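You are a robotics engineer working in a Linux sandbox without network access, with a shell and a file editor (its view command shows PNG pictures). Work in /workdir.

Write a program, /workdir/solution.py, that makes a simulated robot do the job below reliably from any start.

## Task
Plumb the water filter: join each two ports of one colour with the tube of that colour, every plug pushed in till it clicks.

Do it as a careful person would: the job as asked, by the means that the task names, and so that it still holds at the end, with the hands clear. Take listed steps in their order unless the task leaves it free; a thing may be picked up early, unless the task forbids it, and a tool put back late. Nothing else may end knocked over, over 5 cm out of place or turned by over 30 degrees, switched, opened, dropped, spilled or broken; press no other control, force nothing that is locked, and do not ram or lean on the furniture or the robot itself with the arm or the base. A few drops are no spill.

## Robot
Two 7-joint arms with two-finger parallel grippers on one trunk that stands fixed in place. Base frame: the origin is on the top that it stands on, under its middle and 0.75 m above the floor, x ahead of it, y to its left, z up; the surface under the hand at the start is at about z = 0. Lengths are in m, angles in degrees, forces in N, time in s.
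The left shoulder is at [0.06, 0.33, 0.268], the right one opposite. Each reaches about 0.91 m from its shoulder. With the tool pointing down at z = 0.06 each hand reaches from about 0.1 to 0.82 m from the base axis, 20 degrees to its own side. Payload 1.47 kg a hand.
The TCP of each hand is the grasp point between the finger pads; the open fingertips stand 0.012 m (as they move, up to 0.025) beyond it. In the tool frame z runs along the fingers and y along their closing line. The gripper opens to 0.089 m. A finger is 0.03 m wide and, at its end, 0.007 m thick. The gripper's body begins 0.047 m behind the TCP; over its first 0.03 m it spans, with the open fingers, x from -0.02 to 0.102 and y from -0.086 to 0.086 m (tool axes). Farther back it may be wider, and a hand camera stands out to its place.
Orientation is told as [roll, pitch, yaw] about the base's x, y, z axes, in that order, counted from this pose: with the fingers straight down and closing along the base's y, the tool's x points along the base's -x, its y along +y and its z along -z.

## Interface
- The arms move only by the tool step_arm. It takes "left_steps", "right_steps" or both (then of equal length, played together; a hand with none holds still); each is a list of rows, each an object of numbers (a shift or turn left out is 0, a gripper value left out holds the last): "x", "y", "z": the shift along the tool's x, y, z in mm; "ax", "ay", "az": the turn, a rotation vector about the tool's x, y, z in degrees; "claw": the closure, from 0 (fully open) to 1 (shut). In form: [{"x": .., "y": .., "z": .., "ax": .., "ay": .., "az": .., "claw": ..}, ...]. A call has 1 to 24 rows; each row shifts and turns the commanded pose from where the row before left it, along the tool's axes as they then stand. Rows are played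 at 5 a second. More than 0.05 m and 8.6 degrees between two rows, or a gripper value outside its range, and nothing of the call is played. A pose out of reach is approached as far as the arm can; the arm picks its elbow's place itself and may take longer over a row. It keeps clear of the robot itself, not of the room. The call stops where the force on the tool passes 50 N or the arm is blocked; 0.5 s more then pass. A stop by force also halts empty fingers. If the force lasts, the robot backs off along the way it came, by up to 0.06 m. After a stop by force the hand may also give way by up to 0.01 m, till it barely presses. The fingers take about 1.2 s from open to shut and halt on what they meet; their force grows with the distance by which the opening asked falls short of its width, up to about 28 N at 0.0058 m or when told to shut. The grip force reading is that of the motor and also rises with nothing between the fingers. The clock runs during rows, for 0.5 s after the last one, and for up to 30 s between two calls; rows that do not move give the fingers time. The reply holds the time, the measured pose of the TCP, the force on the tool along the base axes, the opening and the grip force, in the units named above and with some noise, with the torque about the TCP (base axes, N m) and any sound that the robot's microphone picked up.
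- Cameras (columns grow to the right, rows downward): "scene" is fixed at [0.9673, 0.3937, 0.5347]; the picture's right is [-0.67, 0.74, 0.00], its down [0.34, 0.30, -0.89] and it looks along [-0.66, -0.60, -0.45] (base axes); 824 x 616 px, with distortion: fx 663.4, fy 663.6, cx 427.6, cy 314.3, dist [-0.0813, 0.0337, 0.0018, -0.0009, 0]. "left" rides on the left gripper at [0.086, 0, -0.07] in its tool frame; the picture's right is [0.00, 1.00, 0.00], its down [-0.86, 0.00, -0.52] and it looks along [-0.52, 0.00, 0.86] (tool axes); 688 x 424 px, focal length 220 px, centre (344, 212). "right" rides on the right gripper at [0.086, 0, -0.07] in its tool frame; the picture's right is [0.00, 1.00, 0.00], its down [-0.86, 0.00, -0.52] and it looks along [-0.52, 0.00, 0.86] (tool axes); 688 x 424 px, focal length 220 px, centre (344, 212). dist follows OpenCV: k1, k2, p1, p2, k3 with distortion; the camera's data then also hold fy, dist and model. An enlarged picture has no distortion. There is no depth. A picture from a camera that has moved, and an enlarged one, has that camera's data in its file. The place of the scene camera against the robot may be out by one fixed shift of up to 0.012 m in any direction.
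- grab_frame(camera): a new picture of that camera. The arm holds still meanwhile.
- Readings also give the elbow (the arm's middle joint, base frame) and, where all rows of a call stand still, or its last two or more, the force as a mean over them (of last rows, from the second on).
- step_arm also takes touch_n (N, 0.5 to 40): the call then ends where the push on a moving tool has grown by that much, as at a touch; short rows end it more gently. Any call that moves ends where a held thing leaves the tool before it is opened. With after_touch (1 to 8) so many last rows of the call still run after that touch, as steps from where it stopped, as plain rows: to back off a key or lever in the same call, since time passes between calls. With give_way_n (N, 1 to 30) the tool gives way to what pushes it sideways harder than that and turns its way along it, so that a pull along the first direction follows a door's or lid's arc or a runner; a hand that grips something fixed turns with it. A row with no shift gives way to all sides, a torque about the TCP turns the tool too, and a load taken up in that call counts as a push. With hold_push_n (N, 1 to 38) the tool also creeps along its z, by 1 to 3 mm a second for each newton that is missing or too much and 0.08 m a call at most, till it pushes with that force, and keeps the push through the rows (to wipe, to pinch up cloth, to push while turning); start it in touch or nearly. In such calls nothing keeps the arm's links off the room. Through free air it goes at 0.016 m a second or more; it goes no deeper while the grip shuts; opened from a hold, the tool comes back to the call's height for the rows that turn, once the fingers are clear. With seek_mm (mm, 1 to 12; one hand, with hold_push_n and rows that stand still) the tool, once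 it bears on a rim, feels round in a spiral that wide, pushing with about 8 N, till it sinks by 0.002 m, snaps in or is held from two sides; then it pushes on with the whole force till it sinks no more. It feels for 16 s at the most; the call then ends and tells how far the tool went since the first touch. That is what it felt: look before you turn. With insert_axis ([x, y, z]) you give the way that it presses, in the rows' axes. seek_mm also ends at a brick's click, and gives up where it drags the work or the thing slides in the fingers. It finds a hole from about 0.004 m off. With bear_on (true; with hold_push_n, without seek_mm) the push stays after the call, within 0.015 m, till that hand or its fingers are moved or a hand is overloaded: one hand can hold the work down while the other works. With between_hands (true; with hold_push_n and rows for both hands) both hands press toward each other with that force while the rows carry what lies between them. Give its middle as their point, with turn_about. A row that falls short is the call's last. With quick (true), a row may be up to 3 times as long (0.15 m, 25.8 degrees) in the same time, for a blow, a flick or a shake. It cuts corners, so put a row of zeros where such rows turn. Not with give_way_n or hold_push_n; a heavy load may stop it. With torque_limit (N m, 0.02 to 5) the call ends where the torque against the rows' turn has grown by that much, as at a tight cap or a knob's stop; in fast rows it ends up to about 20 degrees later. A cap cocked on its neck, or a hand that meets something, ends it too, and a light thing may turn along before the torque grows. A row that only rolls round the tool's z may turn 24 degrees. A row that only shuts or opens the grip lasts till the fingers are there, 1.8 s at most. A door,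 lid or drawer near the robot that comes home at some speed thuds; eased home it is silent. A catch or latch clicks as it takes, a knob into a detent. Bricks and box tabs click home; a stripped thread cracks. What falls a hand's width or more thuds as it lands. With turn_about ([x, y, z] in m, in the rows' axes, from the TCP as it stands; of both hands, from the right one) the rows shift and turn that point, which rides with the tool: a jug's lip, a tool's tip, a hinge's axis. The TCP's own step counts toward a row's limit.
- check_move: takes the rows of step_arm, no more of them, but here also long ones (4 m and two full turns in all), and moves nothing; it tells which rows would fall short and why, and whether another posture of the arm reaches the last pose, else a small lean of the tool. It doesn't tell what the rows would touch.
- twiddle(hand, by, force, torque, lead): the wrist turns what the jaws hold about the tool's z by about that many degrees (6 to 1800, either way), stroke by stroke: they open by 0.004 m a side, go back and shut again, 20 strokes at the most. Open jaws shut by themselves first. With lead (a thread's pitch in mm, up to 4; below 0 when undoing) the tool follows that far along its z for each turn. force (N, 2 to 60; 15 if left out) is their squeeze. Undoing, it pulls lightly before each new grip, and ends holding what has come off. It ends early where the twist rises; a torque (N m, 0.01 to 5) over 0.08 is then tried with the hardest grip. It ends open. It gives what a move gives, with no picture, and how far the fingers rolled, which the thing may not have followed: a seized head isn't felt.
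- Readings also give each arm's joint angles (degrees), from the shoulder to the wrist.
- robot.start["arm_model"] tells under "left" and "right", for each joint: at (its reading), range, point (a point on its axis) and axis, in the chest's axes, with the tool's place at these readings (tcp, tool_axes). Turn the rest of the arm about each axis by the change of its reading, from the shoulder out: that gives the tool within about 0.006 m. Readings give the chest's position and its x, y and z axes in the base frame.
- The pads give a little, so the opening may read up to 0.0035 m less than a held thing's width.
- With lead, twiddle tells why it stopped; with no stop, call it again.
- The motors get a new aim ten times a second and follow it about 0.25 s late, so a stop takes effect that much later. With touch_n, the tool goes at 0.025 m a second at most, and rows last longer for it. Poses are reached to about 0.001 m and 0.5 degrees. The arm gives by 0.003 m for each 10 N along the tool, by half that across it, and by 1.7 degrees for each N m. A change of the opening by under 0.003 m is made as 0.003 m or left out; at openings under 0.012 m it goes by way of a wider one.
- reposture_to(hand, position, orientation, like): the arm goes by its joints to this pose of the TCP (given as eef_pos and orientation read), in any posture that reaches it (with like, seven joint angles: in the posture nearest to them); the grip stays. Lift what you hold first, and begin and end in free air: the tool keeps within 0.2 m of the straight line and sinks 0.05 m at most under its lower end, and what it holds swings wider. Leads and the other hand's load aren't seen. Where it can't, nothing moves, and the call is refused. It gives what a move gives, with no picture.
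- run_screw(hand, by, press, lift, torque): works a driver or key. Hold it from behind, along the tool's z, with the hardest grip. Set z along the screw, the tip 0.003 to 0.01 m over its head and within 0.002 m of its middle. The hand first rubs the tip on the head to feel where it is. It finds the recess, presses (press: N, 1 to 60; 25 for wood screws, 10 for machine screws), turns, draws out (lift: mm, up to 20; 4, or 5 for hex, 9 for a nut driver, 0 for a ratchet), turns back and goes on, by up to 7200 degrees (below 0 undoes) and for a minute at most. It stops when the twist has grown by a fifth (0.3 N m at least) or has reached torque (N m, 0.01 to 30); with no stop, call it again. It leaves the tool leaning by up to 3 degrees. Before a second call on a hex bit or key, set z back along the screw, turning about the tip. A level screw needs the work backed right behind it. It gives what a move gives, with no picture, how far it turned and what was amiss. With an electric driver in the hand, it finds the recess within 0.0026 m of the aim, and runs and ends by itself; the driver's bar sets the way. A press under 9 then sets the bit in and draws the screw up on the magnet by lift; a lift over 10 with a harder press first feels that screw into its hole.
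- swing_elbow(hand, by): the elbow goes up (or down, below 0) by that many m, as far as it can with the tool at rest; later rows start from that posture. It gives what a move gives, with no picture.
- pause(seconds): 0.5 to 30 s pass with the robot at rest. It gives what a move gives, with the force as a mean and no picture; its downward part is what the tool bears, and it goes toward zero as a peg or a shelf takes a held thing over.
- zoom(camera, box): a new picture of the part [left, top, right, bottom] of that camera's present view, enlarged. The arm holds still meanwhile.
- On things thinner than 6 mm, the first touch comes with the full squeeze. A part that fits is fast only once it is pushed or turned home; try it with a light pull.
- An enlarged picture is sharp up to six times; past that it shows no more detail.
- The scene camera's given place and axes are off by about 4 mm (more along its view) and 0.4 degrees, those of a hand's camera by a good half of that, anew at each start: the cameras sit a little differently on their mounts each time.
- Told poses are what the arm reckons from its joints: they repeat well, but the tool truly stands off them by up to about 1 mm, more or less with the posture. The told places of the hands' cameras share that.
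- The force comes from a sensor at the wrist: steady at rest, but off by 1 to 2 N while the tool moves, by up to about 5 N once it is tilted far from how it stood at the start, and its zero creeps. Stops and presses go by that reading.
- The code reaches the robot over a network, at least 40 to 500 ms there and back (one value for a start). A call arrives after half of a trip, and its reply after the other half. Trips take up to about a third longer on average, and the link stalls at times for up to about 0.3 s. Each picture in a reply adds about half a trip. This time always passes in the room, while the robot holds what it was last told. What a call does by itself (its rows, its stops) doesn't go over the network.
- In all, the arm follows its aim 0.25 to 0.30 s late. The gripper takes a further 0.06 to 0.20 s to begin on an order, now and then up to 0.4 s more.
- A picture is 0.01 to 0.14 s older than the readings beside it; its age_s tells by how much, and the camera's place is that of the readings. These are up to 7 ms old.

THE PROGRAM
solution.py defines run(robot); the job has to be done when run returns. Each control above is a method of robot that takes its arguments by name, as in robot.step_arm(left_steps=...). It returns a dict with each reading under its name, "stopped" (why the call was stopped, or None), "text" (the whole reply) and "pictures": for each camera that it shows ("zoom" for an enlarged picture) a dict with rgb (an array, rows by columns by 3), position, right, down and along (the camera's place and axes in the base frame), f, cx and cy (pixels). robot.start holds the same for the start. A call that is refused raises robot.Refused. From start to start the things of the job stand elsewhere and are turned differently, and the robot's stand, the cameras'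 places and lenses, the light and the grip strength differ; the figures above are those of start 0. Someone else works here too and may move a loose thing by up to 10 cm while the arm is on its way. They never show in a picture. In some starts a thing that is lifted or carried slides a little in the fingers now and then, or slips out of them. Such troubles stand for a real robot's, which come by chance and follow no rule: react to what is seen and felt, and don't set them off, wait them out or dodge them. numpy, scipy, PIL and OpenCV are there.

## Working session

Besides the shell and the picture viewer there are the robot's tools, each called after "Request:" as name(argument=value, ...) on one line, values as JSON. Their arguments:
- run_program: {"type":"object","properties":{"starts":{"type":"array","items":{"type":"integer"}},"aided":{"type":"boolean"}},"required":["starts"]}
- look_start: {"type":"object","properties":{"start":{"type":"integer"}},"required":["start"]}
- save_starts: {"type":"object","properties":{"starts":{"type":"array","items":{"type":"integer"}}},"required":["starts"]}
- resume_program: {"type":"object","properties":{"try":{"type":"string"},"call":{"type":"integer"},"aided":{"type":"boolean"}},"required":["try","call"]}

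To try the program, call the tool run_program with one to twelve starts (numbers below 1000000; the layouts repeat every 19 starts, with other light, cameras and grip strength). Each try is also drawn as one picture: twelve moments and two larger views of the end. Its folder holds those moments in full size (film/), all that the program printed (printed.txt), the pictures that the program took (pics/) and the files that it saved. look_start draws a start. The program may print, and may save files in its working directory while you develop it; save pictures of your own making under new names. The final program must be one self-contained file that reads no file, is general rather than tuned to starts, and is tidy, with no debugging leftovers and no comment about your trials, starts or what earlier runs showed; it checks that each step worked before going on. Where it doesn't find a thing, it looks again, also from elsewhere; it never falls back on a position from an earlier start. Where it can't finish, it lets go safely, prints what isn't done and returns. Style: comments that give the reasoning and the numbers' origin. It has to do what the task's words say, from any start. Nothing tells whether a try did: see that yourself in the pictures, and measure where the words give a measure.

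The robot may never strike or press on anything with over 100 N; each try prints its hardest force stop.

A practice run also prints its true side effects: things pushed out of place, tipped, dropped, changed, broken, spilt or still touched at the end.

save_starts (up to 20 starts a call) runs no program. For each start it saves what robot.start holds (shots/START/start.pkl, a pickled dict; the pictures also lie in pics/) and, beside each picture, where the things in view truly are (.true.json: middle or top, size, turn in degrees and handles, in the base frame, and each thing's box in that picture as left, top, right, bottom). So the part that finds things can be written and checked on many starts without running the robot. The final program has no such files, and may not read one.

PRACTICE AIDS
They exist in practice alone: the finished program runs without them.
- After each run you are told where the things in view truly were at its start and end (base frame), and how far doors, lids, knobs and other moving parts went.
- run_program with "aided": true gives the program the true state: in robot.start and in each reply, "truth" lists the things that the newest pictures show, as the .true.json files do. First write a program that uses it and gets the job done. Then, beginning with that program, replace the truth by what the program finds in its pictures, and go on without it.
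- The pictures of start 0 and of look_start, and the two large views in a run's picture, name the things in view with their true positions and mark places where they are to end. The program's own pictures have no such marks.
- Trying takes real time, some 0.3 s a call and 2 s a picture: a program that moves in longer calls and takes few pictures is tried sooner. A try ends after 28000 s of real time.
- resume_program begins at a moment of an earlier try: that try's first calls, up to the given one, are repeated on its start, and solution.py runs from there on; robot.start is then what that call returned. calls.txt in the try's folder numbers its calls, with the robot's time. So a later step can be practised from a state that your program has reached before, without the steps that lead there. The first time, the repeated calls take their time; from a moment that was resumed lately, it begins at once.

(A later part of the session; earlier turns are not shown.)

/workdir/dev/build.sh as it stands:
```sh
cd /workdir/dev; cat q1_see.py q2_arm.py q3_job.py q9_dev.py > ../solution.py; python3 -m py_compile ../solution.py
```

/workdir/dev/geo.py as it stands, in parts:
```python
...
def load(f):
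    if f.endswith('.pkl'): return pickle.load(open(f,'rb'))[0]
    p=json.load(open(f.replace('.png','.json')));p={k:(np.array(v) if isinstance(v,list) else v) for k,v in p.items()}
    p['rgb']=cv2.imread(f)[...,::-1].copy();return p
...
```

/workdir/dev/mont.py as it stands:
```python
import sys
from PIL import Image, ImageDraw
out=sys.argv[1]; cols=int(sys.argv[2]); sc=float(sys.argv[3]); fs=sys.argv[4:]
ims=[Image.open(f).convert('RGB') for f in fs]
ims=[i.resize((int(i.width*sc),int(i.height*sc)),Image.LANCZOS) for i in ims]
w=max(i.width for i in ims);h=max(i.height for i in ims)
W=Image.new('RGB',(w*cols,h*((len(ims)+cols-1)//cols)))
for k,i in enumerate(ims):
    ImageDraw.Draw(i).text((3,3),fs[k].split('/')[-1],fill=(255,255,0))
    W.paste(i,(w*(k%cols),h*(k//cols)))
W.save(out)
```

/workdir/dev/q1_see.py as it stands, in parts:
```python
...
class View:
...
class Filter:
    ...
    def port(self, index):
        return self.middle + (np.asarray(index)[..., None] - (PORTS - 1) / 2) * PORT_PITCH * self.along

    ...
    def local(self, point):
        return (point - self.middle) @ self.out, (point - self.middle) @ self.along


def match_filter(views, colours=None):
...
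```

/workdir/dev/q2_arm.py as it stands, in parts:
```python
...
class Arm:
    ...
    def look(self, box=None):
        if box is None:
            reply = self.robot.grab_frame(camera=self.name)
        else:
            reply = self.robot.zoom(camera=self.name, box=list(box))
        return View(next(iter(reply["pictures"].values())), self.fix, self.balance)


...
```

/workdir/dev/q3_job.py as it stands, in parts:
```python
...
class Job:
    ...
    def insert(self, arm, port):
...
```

```bash
cd /workdir; cat runs/013_start14/log.txt | cut -c1-260; ls runs/013_start14 runs/013_start14/film
```

```text
oyygorbgrpbp
left fix [0.00173, -0.00125, -0.00028, -0.00287, 0.00334, -0.00028] bal [0.993, 1.01, 0.991]
cal [12, 6, 7, 7] rms um 82.9 [323.8  63.3  41.5] 0.1
right fix [-0.00043, -0.0018, 0.00255, 0.00243, -0.00208, 0.0007] bal [1.013, 1.007, 0.972]
cal [12, 6, 7, 8] rms um 139.5 [325.   63.3  40.6] -0.0
   filter [325.2  62.9  41.4] 0.2 [[4, 5, 6, 7, 8, 10], [1, 3, 4, 5, 6, 7]] rms um 406 
t=38 survey g d130 s-320 a10 q0.95 c0.00 | g d122 s-262 a10 q0.98 c0.00 | r d114 s-190 a10 q0.97 c0.03 | r d107 s-132 a10 q0.97 c0.02 | o d59 s-52 a-5 q0.93 c0.07 | o d64 s7 a-0 q0.92 c0.08 | b d101 s107 a-5 q0.97 c0.01 | b d99 s149 a5 q0.97 c0.00 | y d79 s179
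>> b d99 s149 a5 q0.97 port 10 left skew 0.0 lean 4.0 call 27
   close b d100 s149 a3 q0.97 z 7.9 pitch -2.1 seen [97.9 82.8]
   down True [ 0.1 -0.9  0.6] z 26.7 [-0.5  0.2  0.9]
   gap 14.8 held [-5.1 -0.9 19.4] [-0.1  0.   0.5]
   carried [-0.3  0.1 -0.2] 14.8
   steady z 105.0 force 19.3
   filter [324.2  63.5  41.8] 0.1 [[5, 6, 7, 8, 9, 11]] rms um 49 
   filter [324.   63.7  41.6] 0.1 [[7, 8, 9, 11]] rms um 20 
   in hand [-4.5 -0.4 19.8] tip moved [ 0.5  0.4 -0.4] match 94 gap 14.8
   push -0.1:-0 1.4:1 2.5:3 3.3:5 6.7:4 7.1:6 8.0:9 8.5:11 9.1:13 9.3:18 9.5:21 13.9:16 click side [16.5  1.2 -7.8] holder 19.3
   pull [-3.   1.6  4. ]
   filter [324.7  63.1  41.3] 0.2 [[4, 5, 6, 7, 8, 10], [0, 1, 3, 4, 5, 6, 7]] rms um 333 
t=92 survey g d129 s-320 a10 q0.98 c0.00 | g d121 s-262 a5 q0.96 c0.00 | r d115 s-190 a10 q0.98 c0.01 | r d107 s-130 a10 q0.96 c0.05 | o d59 s-52 a-5 q0.93 c0.05 | o d64 s6 a-5 q0.92 c0.08 | b d86 s129 a50 q0.98 c0.00 | y d80 s181 a30 q0.93 c0.00 | y d48 s231 
>> b d86 s129 a50 q0.98 port 6 left skew 0.0 lean 4.0 call 68
   close b d86 s130 a50 q0.97 z 6.8 pitch 0.1 seen [96.5 73.1]
   down True [-0.  -0.2  1. ] z 26.2 [-0.8  0.3  0.6]
   gap 14.4 held [-4.7 -0.1 19.8] [-0.3  0.   0.2]
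   carried [-0.7  0.6 -0.2] 13.6
   filter [323.4  63.4  41.5] 0.2 [[1, 2, 3, 4, 5, 7, 8, 9, 10, 11]] rms um 116 
   filter [323.3  63.7  41.6] 0.1 [[3, 4, 5, 7, 8, 9]] rms um 70 
   in hand [-7.8 -0.4 17.9] tip moved [-3.   0.4  2.1] match 43 gap 13.2
   push 0.4:-0 2.3:-0 4.3:0 5.2:2 6.6:4 7.5:6 10.4:4 10.4:8 10.5:10 11.4:13 12.4:16 13.4:18 17.4:14 click side [14.2 -1.  -5.9] holder 0.1
   pull [-3.2 -1.6  2.5]
   filter [324.5  63.2  41.3] 0.2 [[4, 5, 6, 7, 8, 10], [0, 1, 3, 4, 5, 6, 7]] rms um 406 
t=138 survey g d130 s-321 a10 q0.98 c0.00 | g d122 s-263 a10 q0.95 c0.00 | r d114 s-191 a10 q0.98 c0.00 | r d106 s-131 a10 q0.97 c0.06 | o d61 s-53 a-5 q0.94 c0.04 | o d65 s5 a-5 q0.91 c0.09 | y d80 s181 a30 q0.82 c0.00 | y d48 s231 a30 q0.82 c0.15 | p d58 s35
>> p d58 s351 a20 q0.98 port 9 left skew 0.0 lean 4.0 call 104
   close p d57 s351 a20 q0.94 z 6.4 pitch -0.3 seen [90.5 89.2]
   down True [1.3 0.7 1.7] z 26.5 [-0.8  0.   0.9]
   gap 14.8 held [-6.4  0.2 20.8] [-0.4  0.2  0.2]
   carried [-0.4  0.2  0. ] 14.8
   steady z 105.1 force 19.2
   filter [323.8  63.5  41.5] 0.2 [[4, 5, 6, 7, 8, 10, 11]] rms um 63 
   filter [323.8  63.6  41.6] 0.2 [[6, 7, 8, 10, 11]] rms um 35 
   in hand [-6.6  0.  20.6] tip moved [-0.2 -0.   0.2] match 93 gap 14.8
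   push 0.1:0 2.1:0 3.1:3 4.2:5 4.4:5 7.5:4 8.3:6 8.7:8 9.1:13 9.3:16 9.5:20 11.0:22 11.9:23 13.5:24 16.2:24 18.0:24 19.8:23 20.6:26 25.0:23  side [22.8  7.1 -9.1] holder 19.2
   pull [-1.9  1.5  3.1]
!! the plug did not click
   filter [315.8  64.6  41.2] 1.7 [[4, 5, 6, 8, 10], [1, 3, 4, 5, 6]] rms um 539 
t=201 survey g d129 s-327 a8 q0.97 c0.00 | g d125 s-267 a8 q0.98 c0.00 | r d119 s-196 a8 q0.96 c0.02 | r d112 s-136 a8 q0.97 c0.02 | o d67 s-57 a-7 q0.94 c0.05 | o d73 s1 a-7 q0.91 c0.10 | y d92 s175 a28 q0.70 c0.27 | y d64 s228 a28 q0.65 c0.26 | p d77 s320 a-
>> p d77 s320 a-42 q0.98 port 11 left skew 0.0 lean 4.0 call 151
   close p d79 s318 a-40 q0.96 z 8.3 pitch 1.8 seen [96.3 89. ]
   down False [-0.5  0.2 -1. ] z 25.9 [-1.1  0.2  1.6]
   gap 14.4 held [-4.7  0.  17.9] [-0.3  0.1  0.4]
   carried [-0.5  0.   0.2] 14.4
   steady z 105.1 force 19.9
   filter [315.4  64.8  41.6] 1.6 [[6, 7, 8, 9, 10]] rms um 35 
   filter [314.5  65.1  41.5] 1.5 [[8, 9, 10]] rms um 29 
   in hand [-4.3 -0.3 18.1] tip moved [ 0.3  0.3 -0.2] match 93 gap 14.4
   push -0.1:0 0.2:4 0.2:6 0.0:11  side [10.8 -1.6 -5.5] holder 20.2
   in hand [-4.3 -0.4 17.2] tip moved [0.1 0.1 0.9] match 54 gap 12.8
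   push -0.2:0 1.0:2 2.5:3 3.2:5 6.4:3 7.0:5 7.7:8 8.1:11 8.9:13 13.5:11 click side [11.2  1.  -4.6] holder 20.1
   pull [-5.6  3.   4.9]
   filter [315.8  64.9  41.2] 1.7 [[4, 5, 6, 7, 8, 10], [0, 1, 3, 4, 5, 6, 7]] rms um 481 
t=264 survey g d130 s-327 a8 q0.97 c0.00 | g d123 s-267 a8 q0.98 c0.00 | r d120 s-194 a8 q0.96 c0.03 | r d111 s-136 a8 q0.98 c0.03 | o d68 s-57 a-7 q0.94 c0.04 | o d73 s1 a-7 q0.92 c0.09 | y d95 s177 a28 q0.84 c0.17 | p d29 s201 a3 q0.63 c0.02 | y d62 s226 a28
>> p d29 s201 a3 q0.63 port 9 left skew 0.0 lean 4.0 call 199
   close p d24 s205 a-2 q0.48 z 37.4 pitch 25.8 seen [69.1  0. ]
   down False [ 0.7 -0.2  0.2] z 58.3 [-0.5  0.4  0.5]
   gap 15.2 held [-5.2 -1.5 21. ] [-1.1 -4.7  0.6]
   short [('left', array([ -8.,  -1., -12.]), array([ -8.3, -11.6, -19.5]))]
!! something is in the way
   filter [322.3  65.8  41.4] 0.6 [[4, 5, 6, 7, 8, 10], [1, 3, 4, 5, 6]] rms um 368 
t=283 survey g d129 s-325 a9 q0.97 c0.00 | g d121 s-265 a9 q0.97 c0.01 | r d116 s-195 a9 q0.96 c0.01 | r d107 s-134 a9 q0.97 c0.04 | o d62 s-56 a-6 q0.94 c0.04 | o d66 s2 a-6 q0.93 c0.06 | y d84 s178 a29 q0.84 c0.00 | p d16 s201 a-136 q0.69 c0.13 | y d51 s226 
>> g d129 s-325 a9 q0.97 port 3 right skew 0.0 lean 4.0 call 213
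   close g d129 s-325 a7 q0.96 z 5.2 pitch -0.1 seen [97.4 85.8]
   down True [-1.3 -0.1  2.3] z 26.0 [-0.6 -0.3  1.3]
   gap 14.8 held [-3.6  0.  21.1] [-0.1 -0.2  0.4]
   carried [-0.2 -0.1 -0.1] 14.8
   filter [322.4  66.   40.7] 0.5 [[0, 1, 2, 4, 5, 6, 7, 8]] rms um 78 
   filter [322.   66.3  40.7] 0.6 [[0, 1, 2, 4, 5, 6]] rms um 138 
   in hand [-3.7 -0.  21. ] tip moved [-0.1 -0.   0.1] match 68 gap 14.8
   push -1.0:-0 1.0:0 1.2:4 1.2:9  side [ 8.7  0.2 -4.8] holder 0.5
   in hand [-2.5 -0.1 20.6] tip moved [1.2 0.1 0.3] match 62 gap 14.8
   push -0.7:0 -0.3:3 -0.1:6 -0.1:10  side [10.5  0.5 -4.6] holder 0.6
   in hand [-2.5 -0.3 20.1] tip moved [0.  0.1 0.5] match 63 gap 14.8
   push -0.8:0 0.0:3 0.9:6 3.0:5 5.9:3 7.1:5 7.6:8 8.5:10 8.8:14 9.0:17 13.0:14 17.2:11 click side [10.5 -0.8 -4.9] holder 0.4
   pull [-4.  -0.5  1.9]
   filter [319.7  65.3  41.4] 0.3 [[4, 5, 6, 7, 8, 10], [1, 3, 4, 5, 6, 7]] rms um 430 
t=344 survey r d119 s-194 a10 q0.96 c0.01 | g d25 s-163 a40 q0.98 c0.06 | r d110 s-130 a15 q0.67 c0.00 | o d66 s-55 a-5 q0.93 c0.05 | o d69 s5 a-0 q0.92 c0.14 | y d86 s178 a30 q0.85 c0.00 | p d18 s203 a-135 q0.63 c0.13 | y d54 s229 a30 q0.70 c0.17
>> g d25 s-163 a40 q0.98 port 7 right skew -45.0 lean 4.0 call 267
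   close g d24 s-164 a41 q0.86 z 7.0 pitch 0.6 seen [93.7 91.3]
   short [('right', array([7., 3., 8.]), array([6.2, 2.8, 9.3]))]
!! something is in the way
   filter [319.4  65.2  41.1] 0.2 [[4, 5, 6, 7, 8, 10], [0, 1, 3, 4, 5, 6, 7]] rms um 431 
t=356 survey r d120 s-192 a10 q0.97 c0.01 | g d24 s-166 a40 q0.97 c0.07 | r d109 s-129 a15 q0.63 c0.00 | o d65 s-54 a-5 q0.93 c0.07 | o d69 s4 a-5 q0.92 c0.05 | y d85 s179 a30 q0.85 c0.00 | p d17 s201 a-135 q0.66 c0.15 | y d55 s229 a30 q0.70 c0.17
>> r d120 s-192 a10 q0.97 port 5 right skew 0.0 lean 4.0 call 277
   close r d120 s-192 a10 q0.97 z 5.7 pitch -0.1 seen [97.7 76.4]
   down True [ 0.5 -0.2  2.3] z 26.4 [-0.4 -0.3  1.1]
   gap 14.8 held [-5.2 -0.3 21.1] [-0.4 -0.4  0.6]
   carried [ 0.   0.1 -0.2] 14.8
   filter [319.9  65.9  40.3] 0.1 [[0, 1, 2, 3, 4, 6, 7, 8, 9]] rms um 247 
   filter [319.7  66.   40.6] 0.2 [[2, 3, 4, 6, 7, 8]] rms um 150 
   in hand [ 2.4 -1.7 25.7] tip moved [ 7.3  1.8 -5.1] match 64 gap 14.8
   short [('right', array([ 6., -1.,  2.]), array([ 9.4,  0.5, -2.4]))]
!! something is in the way
   filter [319.6  65.1  41.2] 0.3 [[4, 5, 6, 7, 8, 10], [1, 3, 4, 5, 6, 7]] rms um 476 
t=380 survey g d23 s-158 a45 q0.94 c0.22 | o d63 s-56 a-0 q0.92 c0.40 | r d62 s-51 a15 q0.77 c0.43 | r d35 s-44 a15 q0.95 c0.28 | o d68 s4 a-5 q0.91 c0.11 | y d85 s179 a30 q0.85 c0.00 | p d17 s201 a-135 q0.67 c0.15 | y d55 s229 a30 q0.68 c0.17
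>> o d68 s4 a-5 q0.91 port 4 left skew 0.0 lean 4.0 call 297
   close o d70 s5 a-4 q0.50 z 6.6 pitch -2.0 seen [51.9 88.5]
   down True [ 0.2 -0.   1.8] z 26.7 [-0.6  0.9  1.3]
   gap 14.8 held [-5.  -0.  20.7] [0.  0.7 0.7]
   carried [-0.1  0.8  0. ] 14.8
   filter [318.1  65.4  41.8] 0.2 [[0, 1, 2, 3, 5, 6, 7, 8]] rms um 96 
   filter [318.1  65.1  41.5] 0.2 [[1, 2, 3, 5, 6, 7]] rms um 71 
   in hand [-4.2 -0.  21.2] tip moved [ 0.8  0.  -0.5] match 96 gap 14.8
   push -0.5:2 -0.1:4 2.1:4 3.1:6 6.3:4 6.5:7 6.6:11 6.7:12 6.6:16 6.8:19 6.9:22 12.2:17 12.3:21 14.4:20 18.9:16 18.9:20 23.4:17  side [17.2 -5.  -6. ] holder 0.1
   pull [-2.1 -3.   1.4]
!! the plug did not click
   filter [306.7  62.9  41.5] -1.5 [[4, 6, 7, 8, 10], [4, 6, 7]] rms um 422 
t=429 survey g d24 s-152 a37 q0.90 c0.35 | r d44 s-94 a12 q0.95 c0.28 | o d47 s-56 a-38 q0.91 c0.79 | o d47 s-48 a-58 q0.65 c0.71 | r d55 s-41 a-33 q0.92 c0.50 | y d91 s182 a32 q0.81 c0.17 | y d60 s233 a32 q0.67 c0.29
>> g d24 s-152 a37 q0.90 port 7 left skew -30.0 lean 4.0 call 336
   close g d23 s-151 a36 q0.89 z 10.6 pitch 3.2 seen [93.7 81.7]
   down True [-0.   0.6 17.2] z 46.5 [0.8 1.5 0.1]
   gap 14.0 held [-2.9  8.1 32.8] [-0.6 11.2  0.4]
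   short [('left', array([-10.,   9., -17.]), array([ -7.8,  10.8, -21. ]))]
!! something is in the way
   STOP stopped in row 1 (left hand): the force on the tool passed its limit at 50 N (the readings are from after the stop); the commanded pose is now the measured one
   short [('left', array([-6., -1., -3.]), array([-0.1,  0.5,  0.1]))]
   filter [316.   67.9  55.2] 0.6 [[4, 5, 8], [1, 3, 4, 5]] rms um 839 
t=452 survey g d18 s-148 a29 q0.64 c0.27 | r d24 s-92 a9 q0.70 c0.26 | o d26 s-66 a-36 q0.87 c0.66 | r d38 s-48 a-46 q0.86 c0.57 | y d89 s175 a29 q0.79 c0.18 | p d19 s204 a-151 q0.66 c0.05 | y d57 s225 a29 q0.78 c0.41
>> g d18 s-148 a29 q0.64 port 7 right skew -30.0 lean 4.0 call 355
   close g d28 s-148 a31 q0.70 z 25.6 pitch -5.4 seen [79.2 58.6]
   down False [-0.3 -0.3  0.5] z 43.9 [-0.2 -0.1  0.4]
   gap 12.8 held [-4.   2.5 19.1] [0.2 1.4 0.2]
   short [('right', array([ -9.,   0., -13.]), array([ -6.8,   8.7, -24. ]))]
!! something is in the way
   STOP stopped in row 1 (right hand): the force on the tool passed its limit at 50 N (the readings are from after the stop); the commanded pose is now the measured one
   filter [332.2  69.1  52.9] 2.7 [[7], [0, 1, 2, 3, 5]] rms um 370 searched
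t=472 survey o d42 s-142 a17 q0.65 c0.04 | g d40 s-129 a12 q0.93 c0.32 | r d17 s-92 a2 q0.66 c0.56 | r d22 s-49 a-48 q0.88 c0.45 | y d78 s171 a27 q0.84 c0.00 | p d14 s202 a-148 q0.63 c0.06 | y d49 s222 a27 q0.83 c0.31
>> g d40 s-129 a12 q0.93 port 7 left skew 0.0 lean 4.0 call 370
   close g d40 s-129 a7 q0.79 z 12.0 pitch 12.2 seen [92.  90.1]
   down True [ 0.4 -0.8 10.5] z 41.9 [-0.1  0.4  0.8]
   gap 0.0 held [-6.5  0.  29.2] [-0.3  0.4  0.2]
   STOP stopped in row 3 (left hand): the held thing left the tool; the commanded pose is now the measured one
!! stopped in row 3 (left hand): the held thing left the tool; the commanded pose is now the measured one
   filter [332.9  69.2  55.8] 2.8 [[4, 10], [1, 4]] rms um 519 
t=492 survey g d41 s-148 a-8 q0.93 c0.26 | o d62 s-136 a-8 q0.65 c0.16 | r d16 s-93 a7 q0.63 c0.49 | r d22 s-50 a-48 q0.88 c0.44 | y d81 s172 a27 q0.81 c0.00 | y d49 s221 a27 q0.72 c0.30
>> g d41 s-148 a-8 q0.93 port 7 right skew 0.0 lean 4.0 call 388
   close g d42 s-147 a-8 q0.89 z 6.8 pitch 0.2 seen [93.7 91.3]
   down True [ 0.3 -0.2 12.5] z 37.8 [ 0.1 -0.3  0.3]
   gap 0.0 held [-5.   0.2 32.8] [-0.1 -0.3  2.4]
   STOP stopped in row 3 (right hand): the held thing left the tool; the commanded pose is now the measured one
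!! stopped in row 3 (right hand): the held thing left the tool; the commanded pose is now the measured one
   filter [332.   69.5  53.3] 2.8 [[10], [1, 3, 4, 5]] rms um 484 
t=508 survey g d42 s-148 a-8 q0.97 c0.15 | o d42 s-144 a12 q0.63 c0.34 | r d16 s-93 a2 q0.65 c0.54 | r d21 s-52 a-48 q0.85 c0.45 | y d80 s171 a27 q0.80 c0.00 | y d52 s222 a27 q0.72 c0.28
>> g d42 s-148 a-8 q0.97 port 7 right skew 0.0 lean 4.0 call 406
   close g d43 s-147 a-8 q0.95 z 7.7 pitch 0.7 seen [93.7 90.4]
   down True [ 0.4 -0.4 -0.1] z 26.2 [-0.4 -0.3  0.7]
   gap 13.2 held [-5.4 -0.3 18.7] [-0.4 -0.1  0. ]
   carried [-0.2 -0.5 -0.4] 12.8
   filter [333.7  70.1  54.3] 2.8 [[6, 8, 9, 10]] rms um 345 
   filter [332.7  69.8  54.4] 2.5 [[4, 8, 9]] rms um 440 
   in hand [ 2.3  2.1 23.3] tip moved [ 7.5 -1.7 -5.1] match 58 gap 12.8
   short [('right', array([ 6., -1., -0.]), array([ 9.2, -0.1, -2. ]))]
!! something is in the way
   filter [331.7  69.6  52.6] 2.9 [[10], [1, 3, 5]] rms um 377 
t=534 survey g d73 s-127 a57 q0.96 c0.10 | r d17 s-92 a2 q0.64 c0.53 | r d20 s-58 a-43 q0.76 c0.55 | y d82 s171 a27 q0.81 c0.00 | y d53 s222 a27 q0.71 c0.29
>> g d73 s-127 a57 q0.96 port 7 left skew 0.0 lean 4.0 call 426
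   close g d72 s-130 a46 q0.47 z 14.0 pitch 26.3 seen [65.2 53.4]
   down False [0.2 1.  0.3] z 34.6 [-0.1  0.6  0.1]
   gap 15.2 held [-5.8  0.4 19.9] [-0.1  0.5  0.2]
   carried [0.  0.8 0.3] 15.2
   filter [331.5  69.7  55. ] 2.8 [[4, 5, 6, 8, 9, 10]] rms um 218 
   filter [331.6  69.8  54.8] 2.8 [[4, 5, 6, 8, 9]] rms um 330 
   in hand [-6.2 -0.4 19.7] tip moved [-0.3  0.4  0.3] match 94 gap 14.8
   push -0.4:0 1.8:0 2.6:3 3.8:5 4.6:7 5.0:10 5.5:12 6.1:13 6.7:17 7.7:19 9.9:19 11.8:18 13.5:18 15.8:19 17.8:19 19.3:19 21.0:19  side [18.9  6.8 -6.6] holder -0.1
   pull [-5.4  3.8  4.7]
   filter [324.   71.8  56.1] 4.4 [[7, 10], [1, 7]] rms um 526 
t=586 survey r d19 s-94 a6 q0.67 c0.41 | r d23 s-56 a-49 q0.89 c0.56 | y d92 s165 a26 q0.77 c0.18
>> r d23 s-56 a-49 q0.89 port 5 left skew 45.0 lean 4.0 call 468
   close r d24 s-54 a-37 q0.90 z 11.1 pitch 9.9 seen [97.5 83. ]
   down True [ 1.   0.7 11.3] z 41.7 [-0.3  1.2  1.2]
   gap 0.0 held [-3.8 -3.2 31. ] [-0.1  0.3  1. ]
   filter [322.2  71.1  53.1] 4.5 [[7, 8, 10], [1, 3, 5]] rms um 521 
t=603 survey r d19 s-92 a5 q0.67 c0.46 | o d20 s-71 a-35 q0.66 c0.74 | r d23 s-50 a-50 q0.88 c0.51 | y d95 s165 a25 q0.82 c0.14 | p d27 s201 a-155 q0.64 c0.08 | y d67 s220 a25 q0.67 c0.53
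>> r d23 s-50 a-50 q0.88 port 5 left skew 45.0 lean 4.0 call 484
   close r d27 s-48 a-40 q0.93 z 11.3 pitch 9.2 seen [96.3 85.2]
   down True [ 0.2 -0.6  9.7] z 40.3 [-0.2  0.8  2.2]
   gap 0.0 held [-3.3 -3.1 29.3] [0.  0.4 1.5]
   filter [322.5  71.4  54. ] 4.4 [[7, 8, 10], [1, 3, 4, 5, 6]] rms um 422 
t=621 survey r d17 s-93 a6 q0.66 c0.39 | o d19 s-70 a-34 q0.70 c0.69 | r d23 s-46 a-49 q0.88 c0.50 | y d94 s165 a26 q0.81 c0.11 | p d28 s200 a-154 q0.65 c0.12 | y d66 s219 a26 q0.68 c0.52
>> r d23 s-46 a-49 q0.88 port 5 left skew 45.0 lean 4.0 call 500
   close r d25 s-44 a-39 q0.91 z 10.9 pitch 9.0 seen [95.4 84.9]
   down True [0.2 1.1 9.6] z 39.8 [-0.4  1.1  2.3]
   gap 0.0 held [-3.6 -2.6 29.3] [0.3 0.  1.5]
   filter [322.9  71.2  54.1] 4.4 [[7], [1, 3, 4, 5, 6]] rms um 590 
t=642 survey r d28 s-63 a-14 q0.67 c0.87 | r d26 s-39 a-39 q0.89 c0.23 | y d94 s166 a26 q0.82 c0.15 | p d25 s202 a-164 q0.69 c0.04 | y d66 s219 a26 q0.64 c0.54
>> r d26 s-39 a-39 q0.89 port 5 left skew 45.0 lean 4.0 call 514
   close r d27 s-40 a-40 q0.96 z 11.1 pitch 8.8 seen [95.3 87. ]
   down True [-0.3 -1.   9.2] z 39.5 [0.  0.4 1.3]
   gap 0.0 held [-3.  -4.4 28.6] [0.1 0.4 1.2]
   filter [322.2  70.9  53.9] 4.6 [[6, 7], [1, 3, 5, 6]] rms um 645 
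t=660 survey r d18 s-93 a10 q0.67 c0.37 | o d20 s-69 a-35 q0.72 c0.55 | r d29 s-38 a-40 q0.94 c0.14 | y d95 s166 a25 q0.80 c0.13 | p d27 s201 a-160 q0.66 c0.06
>> r d29 s-38 a-40 q0.94 port 5 left skew 30.0 lean 4.0 call 528
   close r d30 s-39 a-42 q0.95 z 10.3 pitch 8.4 seen [96.4 87.8]
   down True [0.  0.3 7.5] z 37.0 [-0.1  0.4  1.2]
   gap 0.0 held [-4.4 -2.9 28.1] [ 0.2 -0.6  3. ]
joined [3, 6, 7, 10, 11]
runs/013_start14:
calls.txt
film
film.png
log.txt
pics
printed.txt
solution.py

runs/013_start14/film:
00_0s.png
01_36s.png
02_63s.png
03_98s.png
04_123s.png
05_176s.png
06_221s.png
07_304s.png
08_375s.png
09_515s.png
10_603s.png
11_676s.png
```

View /workdir/start0/pics/000_scene.png

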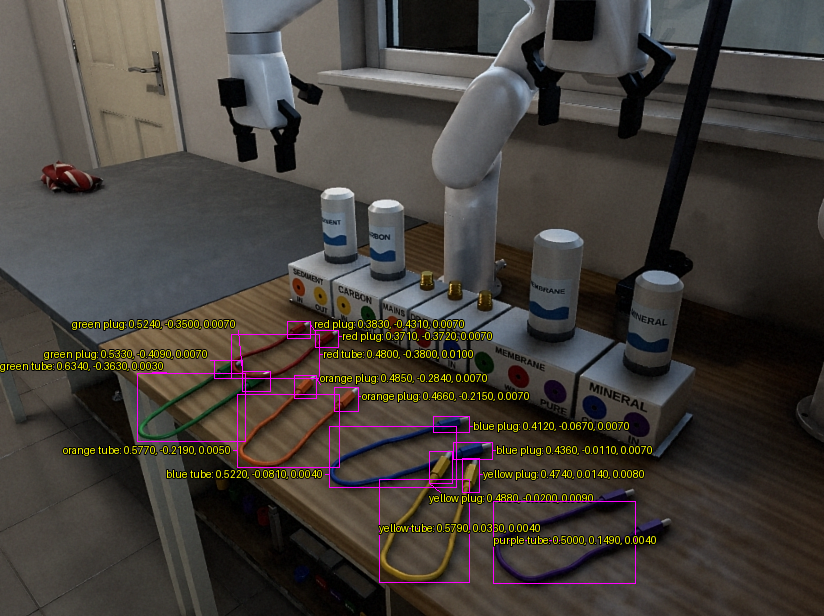

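```bash
cd /workdir; python3 dev/mont.py /tmp/m100.png 3 0.62 runs/013_start14/film/0[2-9]*.png runs/013_start14/film/11*.png; ls runs/013_start14/pics | head -30; ls shots | head -30
```

```text
000_left.json
000_left.png
000_right.json
000_right.png
000_scene.json
000_scene.png
003_zoom.json
003_zoom.png
004_zoom.json
004_zoom.png
006_left.json
006_left.png
009_left.json
009_left.png
011_left.json
011_left.png
014_left.json
014_left.png
019_right.json
019_right.png
021_right.json
021_right.png
024_right.json
024_right.png
026_right.json
026_right.png
031_zoom.json
031_zoom.png
032_zoom.json
032_zoom.png
0
1
10
11
12
13
14
15
16
17
18
2
3
4
5
6
7
8
9
```

View /tmp/m100.png

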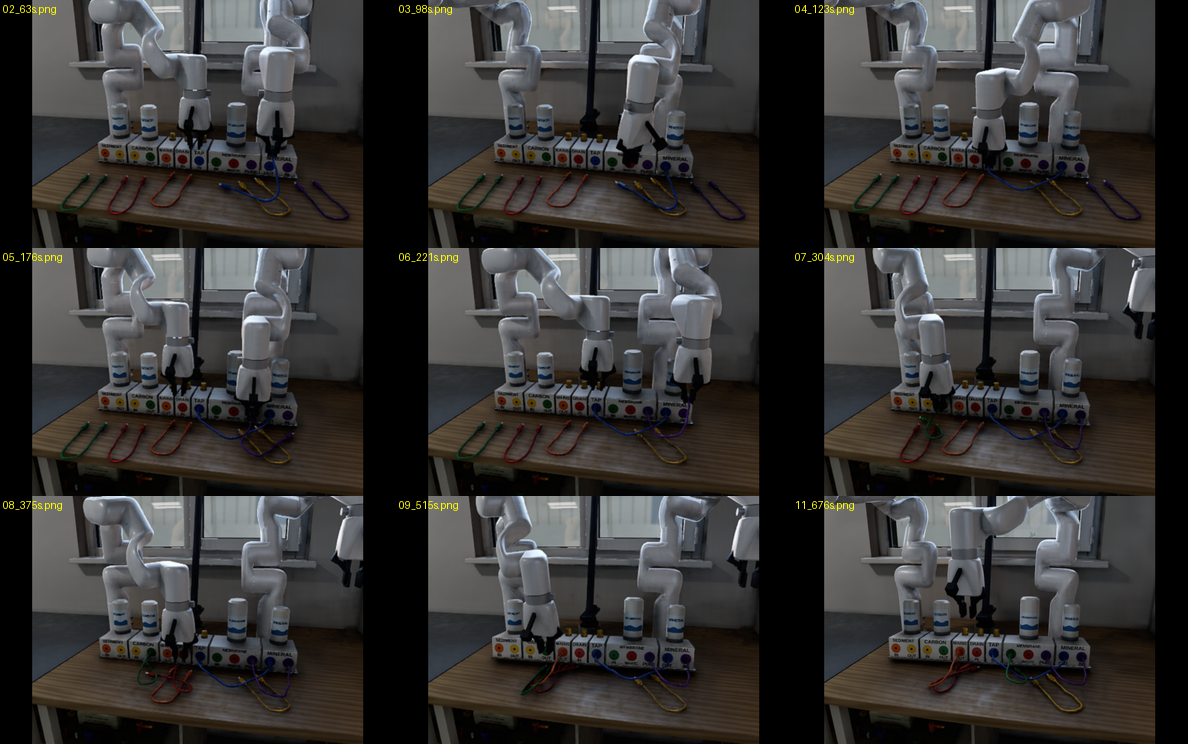

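```bash
cd /workdir; ls shots/0 shots/0/pics; python3 - <<'E'
import json,glob
t=json.load(open(glob.glob('shots/0/pics/*scene.true.json')[0]))
print(json.dumps(t)[:1800])
E
cat dev/geo.py | head -50
```

```text
shots/0:
pics
start.pkl

shots/0/pics:
000_left.json
000_left.png
000_left.true.json
000_right.json
000_right.png
000_right.true.json
000_scene.json
000_scene.png
000_scene.true.json
{"time_s": 0.0, "things": [{"name": "green tube", "centre": [0.634, -0.363, 0.003], "corners": [[0.7, -0.372, 0.001], [0.694, -0.336, 0.001], [0.551, -0.346, 0.007], [0.561, -0.405, 0.007]], "top_z": 0.007, "box": [137, 373, 245, 441]}, {"name": "green plug", "centre": [0.533, -0.409, 0.007], "size": [0.015, 0.013, 0.043], "yaw": 99.0, "tilt": 90, "foot_top_z": [0.0, 0.013], "box": [214, 360, 242, 378]}, {"name": "green plug", "centre": [0.524, -0.35, 0.007], "size": [0.015, 0.013, 0.043], "yaw": 99.0, "tilt": 90, "foot_top_z": [0.0, 0.013], "box": [242, 371, 270, 391]}, {"name": "red tube", "centre": [0.48, -0.38, 0.01], "corners": [[0.538, -0.393, 0.018], [0.527, -0.344, 0.016], [0.398, -0.366, 0.007], [0.41, -0.425, 0.007]], "top_z": 0.019, "box": [231, 334, 319, 378]}, {"name": "red plug", "centre": [0.383, -0.431, 0.007], "size": [0.015, 0.013, 0.043], "yaw": 102.0, "tilt": 90, "foot_top_z": [0.0, 0.013], "box": [287, 321, 310, 338]}, {"name": "red plug", "centre": [0.371, -0.372, 0.007], "size": [0.015, 0.013, 0.043], "yaw": 102.0, "tilt": 90, "foot_top_z": [0.0, 0.013], "box": [315, 330, 338, 347]}, {"name": "orange tube", "centre": [0.577, -0.219, 0.005], "corners": [[0.635, -0.232, 0.003], [0.62, -0.176, 0.003], [0.493, -0.208, 0.006], [0.511, -0.275, 0.006]], "top_z": 0.007, "box": [237, 394, 339, 467]}, {"name": "orange plug", "centre": [0.466, -0.215, 0.007], "size": [0.015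, 0.013, 0.043], "yaw": -75.0, "tilt": 92, "foot_top_z": [0.0, 0.015], "box": [334, 387, 358, 411]}, {"name": "orange plug", "centre": [0.485, -0.284, 0.007], "size": [0.015, 0.013, 0.043], "yaw": -71.0, "tilt": 92, "foot_top_z": [0.0, 0.015], "box": [294, 375, 316, 398]}, {"name": "blue tube", "centre": [0.522, -0.081, 0.004], "corners": [[0.587, -0.088, 0.003], [0.461, -0.022, 0.006], [0
import numpy as np, pickle, cv2, json
def load(f):
    if f.endswith('.pkl'): return pickle.load(open(f,'rb'))[0]
    p=json.load(open(f.replace('.png','.json')));p={k:(np.array(v) if isinstance(v,list) else v) for k,v in p.items()}
    p['rgb']=cv2.imread(f)[...,::-1].copy();return p
def ray(p,u,v):
    x,y=(u-p['cx'])/p['f'],(v-p['cy'])/p.get('fy',p['f'])
    if 'dist' in p:
        x,y=cv2.undistortPoints(np.array([[[x,y]]],float),np.eye(3),np.array(p['dist'],float))[0,0]
    d=x*p['right']+y*p['down']+p['along'];return d/np.linalg.norm(d)
def tri(obs):
    A=0;b=0
    for p,u,v in obs:
        d=ray(p,u,v);M=np.eye(3)-np.outer(d,d);A=A+M;b=b+M@p['position']
    X=np.linalg.solve(A,b)
    return X,[np.linalg.norm(np.cross(X-p['position'],ray(p,u,v))) for p,u,v in obs]
def onz(p,u,v,z):
    d=ray(p,u,v);return p['position']+d*(z-p['position'][2])/d[2]
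def onplane(p,u,v,P,n):
    d=ray(p,u,v);return p['position']+d*((P-p['position'])@n)/(d@n)
np.set_printoptions(precision=4,suppress=True,linewidth=160)
```

```bash
cd /workdir; cat > dev/lay.py <<'E'
import json,glob,pickle,sys
sys.path.insert(0,'/workdir/dev')
from q1_see import *
img=np.full((4*330,5*440,3),235,np.uint8)
BGR=dict(red=(0,0,220),orange=(0,130,255),yellow=(0,200,200),green=(0,160,0),blue=(220,60,0),purple=(160,0,140))
for s in range(19):
    st=pickle.load(open(f'shots/{s}/start.pkl','rb'))
    v=View(st['pictures']['scene']); u=match_filter([v])
    names={}
    for f in glob.glob(f'shots/{s}/pics/*.true.json'):
        for t in json.load(open(f))['things']:
            names[(t['name'],tuple(t['centre']))]=t
    ox,oy=(s%5)*440,(s//5)*330
    P=lambda p:(int(ox+220+p[1]*400),int(oy+20+p[0]*400))
    for i in range(12): cv2.circle(img,P(u.port(i)),5,(0,0,0),1)
    out=[]
    for (n,c),t in names.items():
        col=n.split()[0]
        if col in BGR and 'plug' in n:
            cv2.circle(img,P(c),4,BGR[col],-1); out.append((round(u.local(np.array(c))[1]*1000),round(u.local(np.array(c))[0]*1000),col[0]))
        elif col in BGR: cv2.circle(img,P(c),3,BGR[col],1); cv2.polylines(img,[np.array([P(k) for k in t['corners']])],True,BGR[col],1)
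    for sy in(-.33,.33): cv2.circle(img,P((0.06,sy)),6,(0,0,0),-1)
    cv2.putText(img,str(s),(ox+5,oy+20),0,0.6,(0,0,0))
    print(s,np.round(u.middle[:2],3),u.angle,' '.join(f'{c}{a}/{d}' for a,d,c in sorted(out)), {n for n,_ in names if n.split()[0] not in BGR})
cv2.imwrite('/tmp/lay1.png',cv2.resize(img,None,fx=.75,fy=.75,interpolation=cv2.INTER_AREA))
E
python3 dev/lay.py
```

```text
0 [ 0.302 -0.186] 3.0 r-249/68 g-235/219 r-189/59 g-175/213 o-107/178 o-38/162 b113/116 y156/194 b168/143 y191/182 set()
1 [0.294 0.046] -1.0 g-419/75 g-359/83 r-278/76 r-223/101 o-105/117 b-84/54 o-50/134 b-24/58 y75/175 y106/127 set()
2 [0.306 0.078] 2.0 g-238/161 r-175/59 g-175/177 r-115/60 o21/117 b44/53 o81/126 b90/59 y142/59 y202/68 set()
3 [ 0.298 -0.05 ] 1.0 g-260/180 g-202/166 r-133/62 r-91/44 o-40/82 o24/100 b80/44 b140/43 y193/85 y250/101 set()
4 [0.286 0.078] 1.0 g-358/123 r-314/37 g-300/149 r-254/43 o-213/30 o-153/31 b-53/44 b0/73 y104/96 y160/119 set()
5 [0.29  0.062] -4.0 g-294/102 g-235/114 r-178/95 r-118/84 o-54/133 o4/116 b93/71 b153/71 y190/96 y250/86 set()
6 [0.282 0.09 ] -4.0 g-382/122 g-329/95 r-222/128 r-166/108 o-105/142 o-45/142 b10/101 b70/91 y154/69 y179/64 set()
7 [0.306 0.094] -1.0 g-328/117 g-275/146 r-209/148 r-156/121 o-75/159 o-68/193 b68/55 b106/74 y151/99 y210/106 set()
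8 [0.318 0.074] -1.0 g-323/115 g-273/148 r-105/162 o-90/75 r-44/168 o-30/87 b46/85 b73/84 y214/73 y253/96 set()
9 [ 0.31  -0.082] -3.0 g-346/158 g-287/165 r-251/103 r-192/91 o-120/89 o-61/95 b-15/104 b44/95 y107/121 y168/124 set()
10 [ 0.282 -0.058] 0.0 g-339/54 g-280/65 r-180/163 r-125/186 o-91/82 o-31/77 b21/109 y48/45 y74/51 b85/107 set()
11 [ 0.322 -0.07 ] -2.0 g-320/194 g-238/183 r-163/134 r-111/158 o-42/136 o16/148 b53/47 b112/55 y155/125 y215/118 set()
12 [0.302 0.058] -3.0 g-430/79 g-373/100 o-192/68 r-191/136 o-132/66 r-131/134 b-8/81 b52/75 y97/66 y157/63 set()
13 [0.29  0.062] -1.0 g-347/94 g-289/86 r-166/99 r-106/91 o-43/148 o-6/114 b82/97 b118/105 y219/80 y279/72 set()
14 [0.342 0.066] -1.0 g-323/110 g-263/101 r-192/92 r-133/82 o-53/35 o6/39 b107/73 b147/72 y175/51 y226/19 set()
15 [ 0.27  -0.126] 3.0 g-317/66 g-259/83 r-190/52 r-130/53 o-90/129 o-30/137 b38/122 b93/98 y194/124 y252/116 set()
16 [0.302 0.086] 6.0 g-379/73 g-325/66 r-267/141 r-219/182 o-162/105 o-122/92 b-51/135 b0/175 y123/114 y181/117 set()
17 [0.306 0.058] -4.0 g-362/182 g-306/202 r-239/120 r-180/110 o-129/110 o-87/85 b63/93 b90/105 y104/91 y159/73 set()
18 [ 0.266 -0.014] 3.0 g-304/180 g-244/171 r-191/118 r-136/97 o-65/135 o-41/132 b55/82 b99/135 y155/144 y215/139 set()
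```

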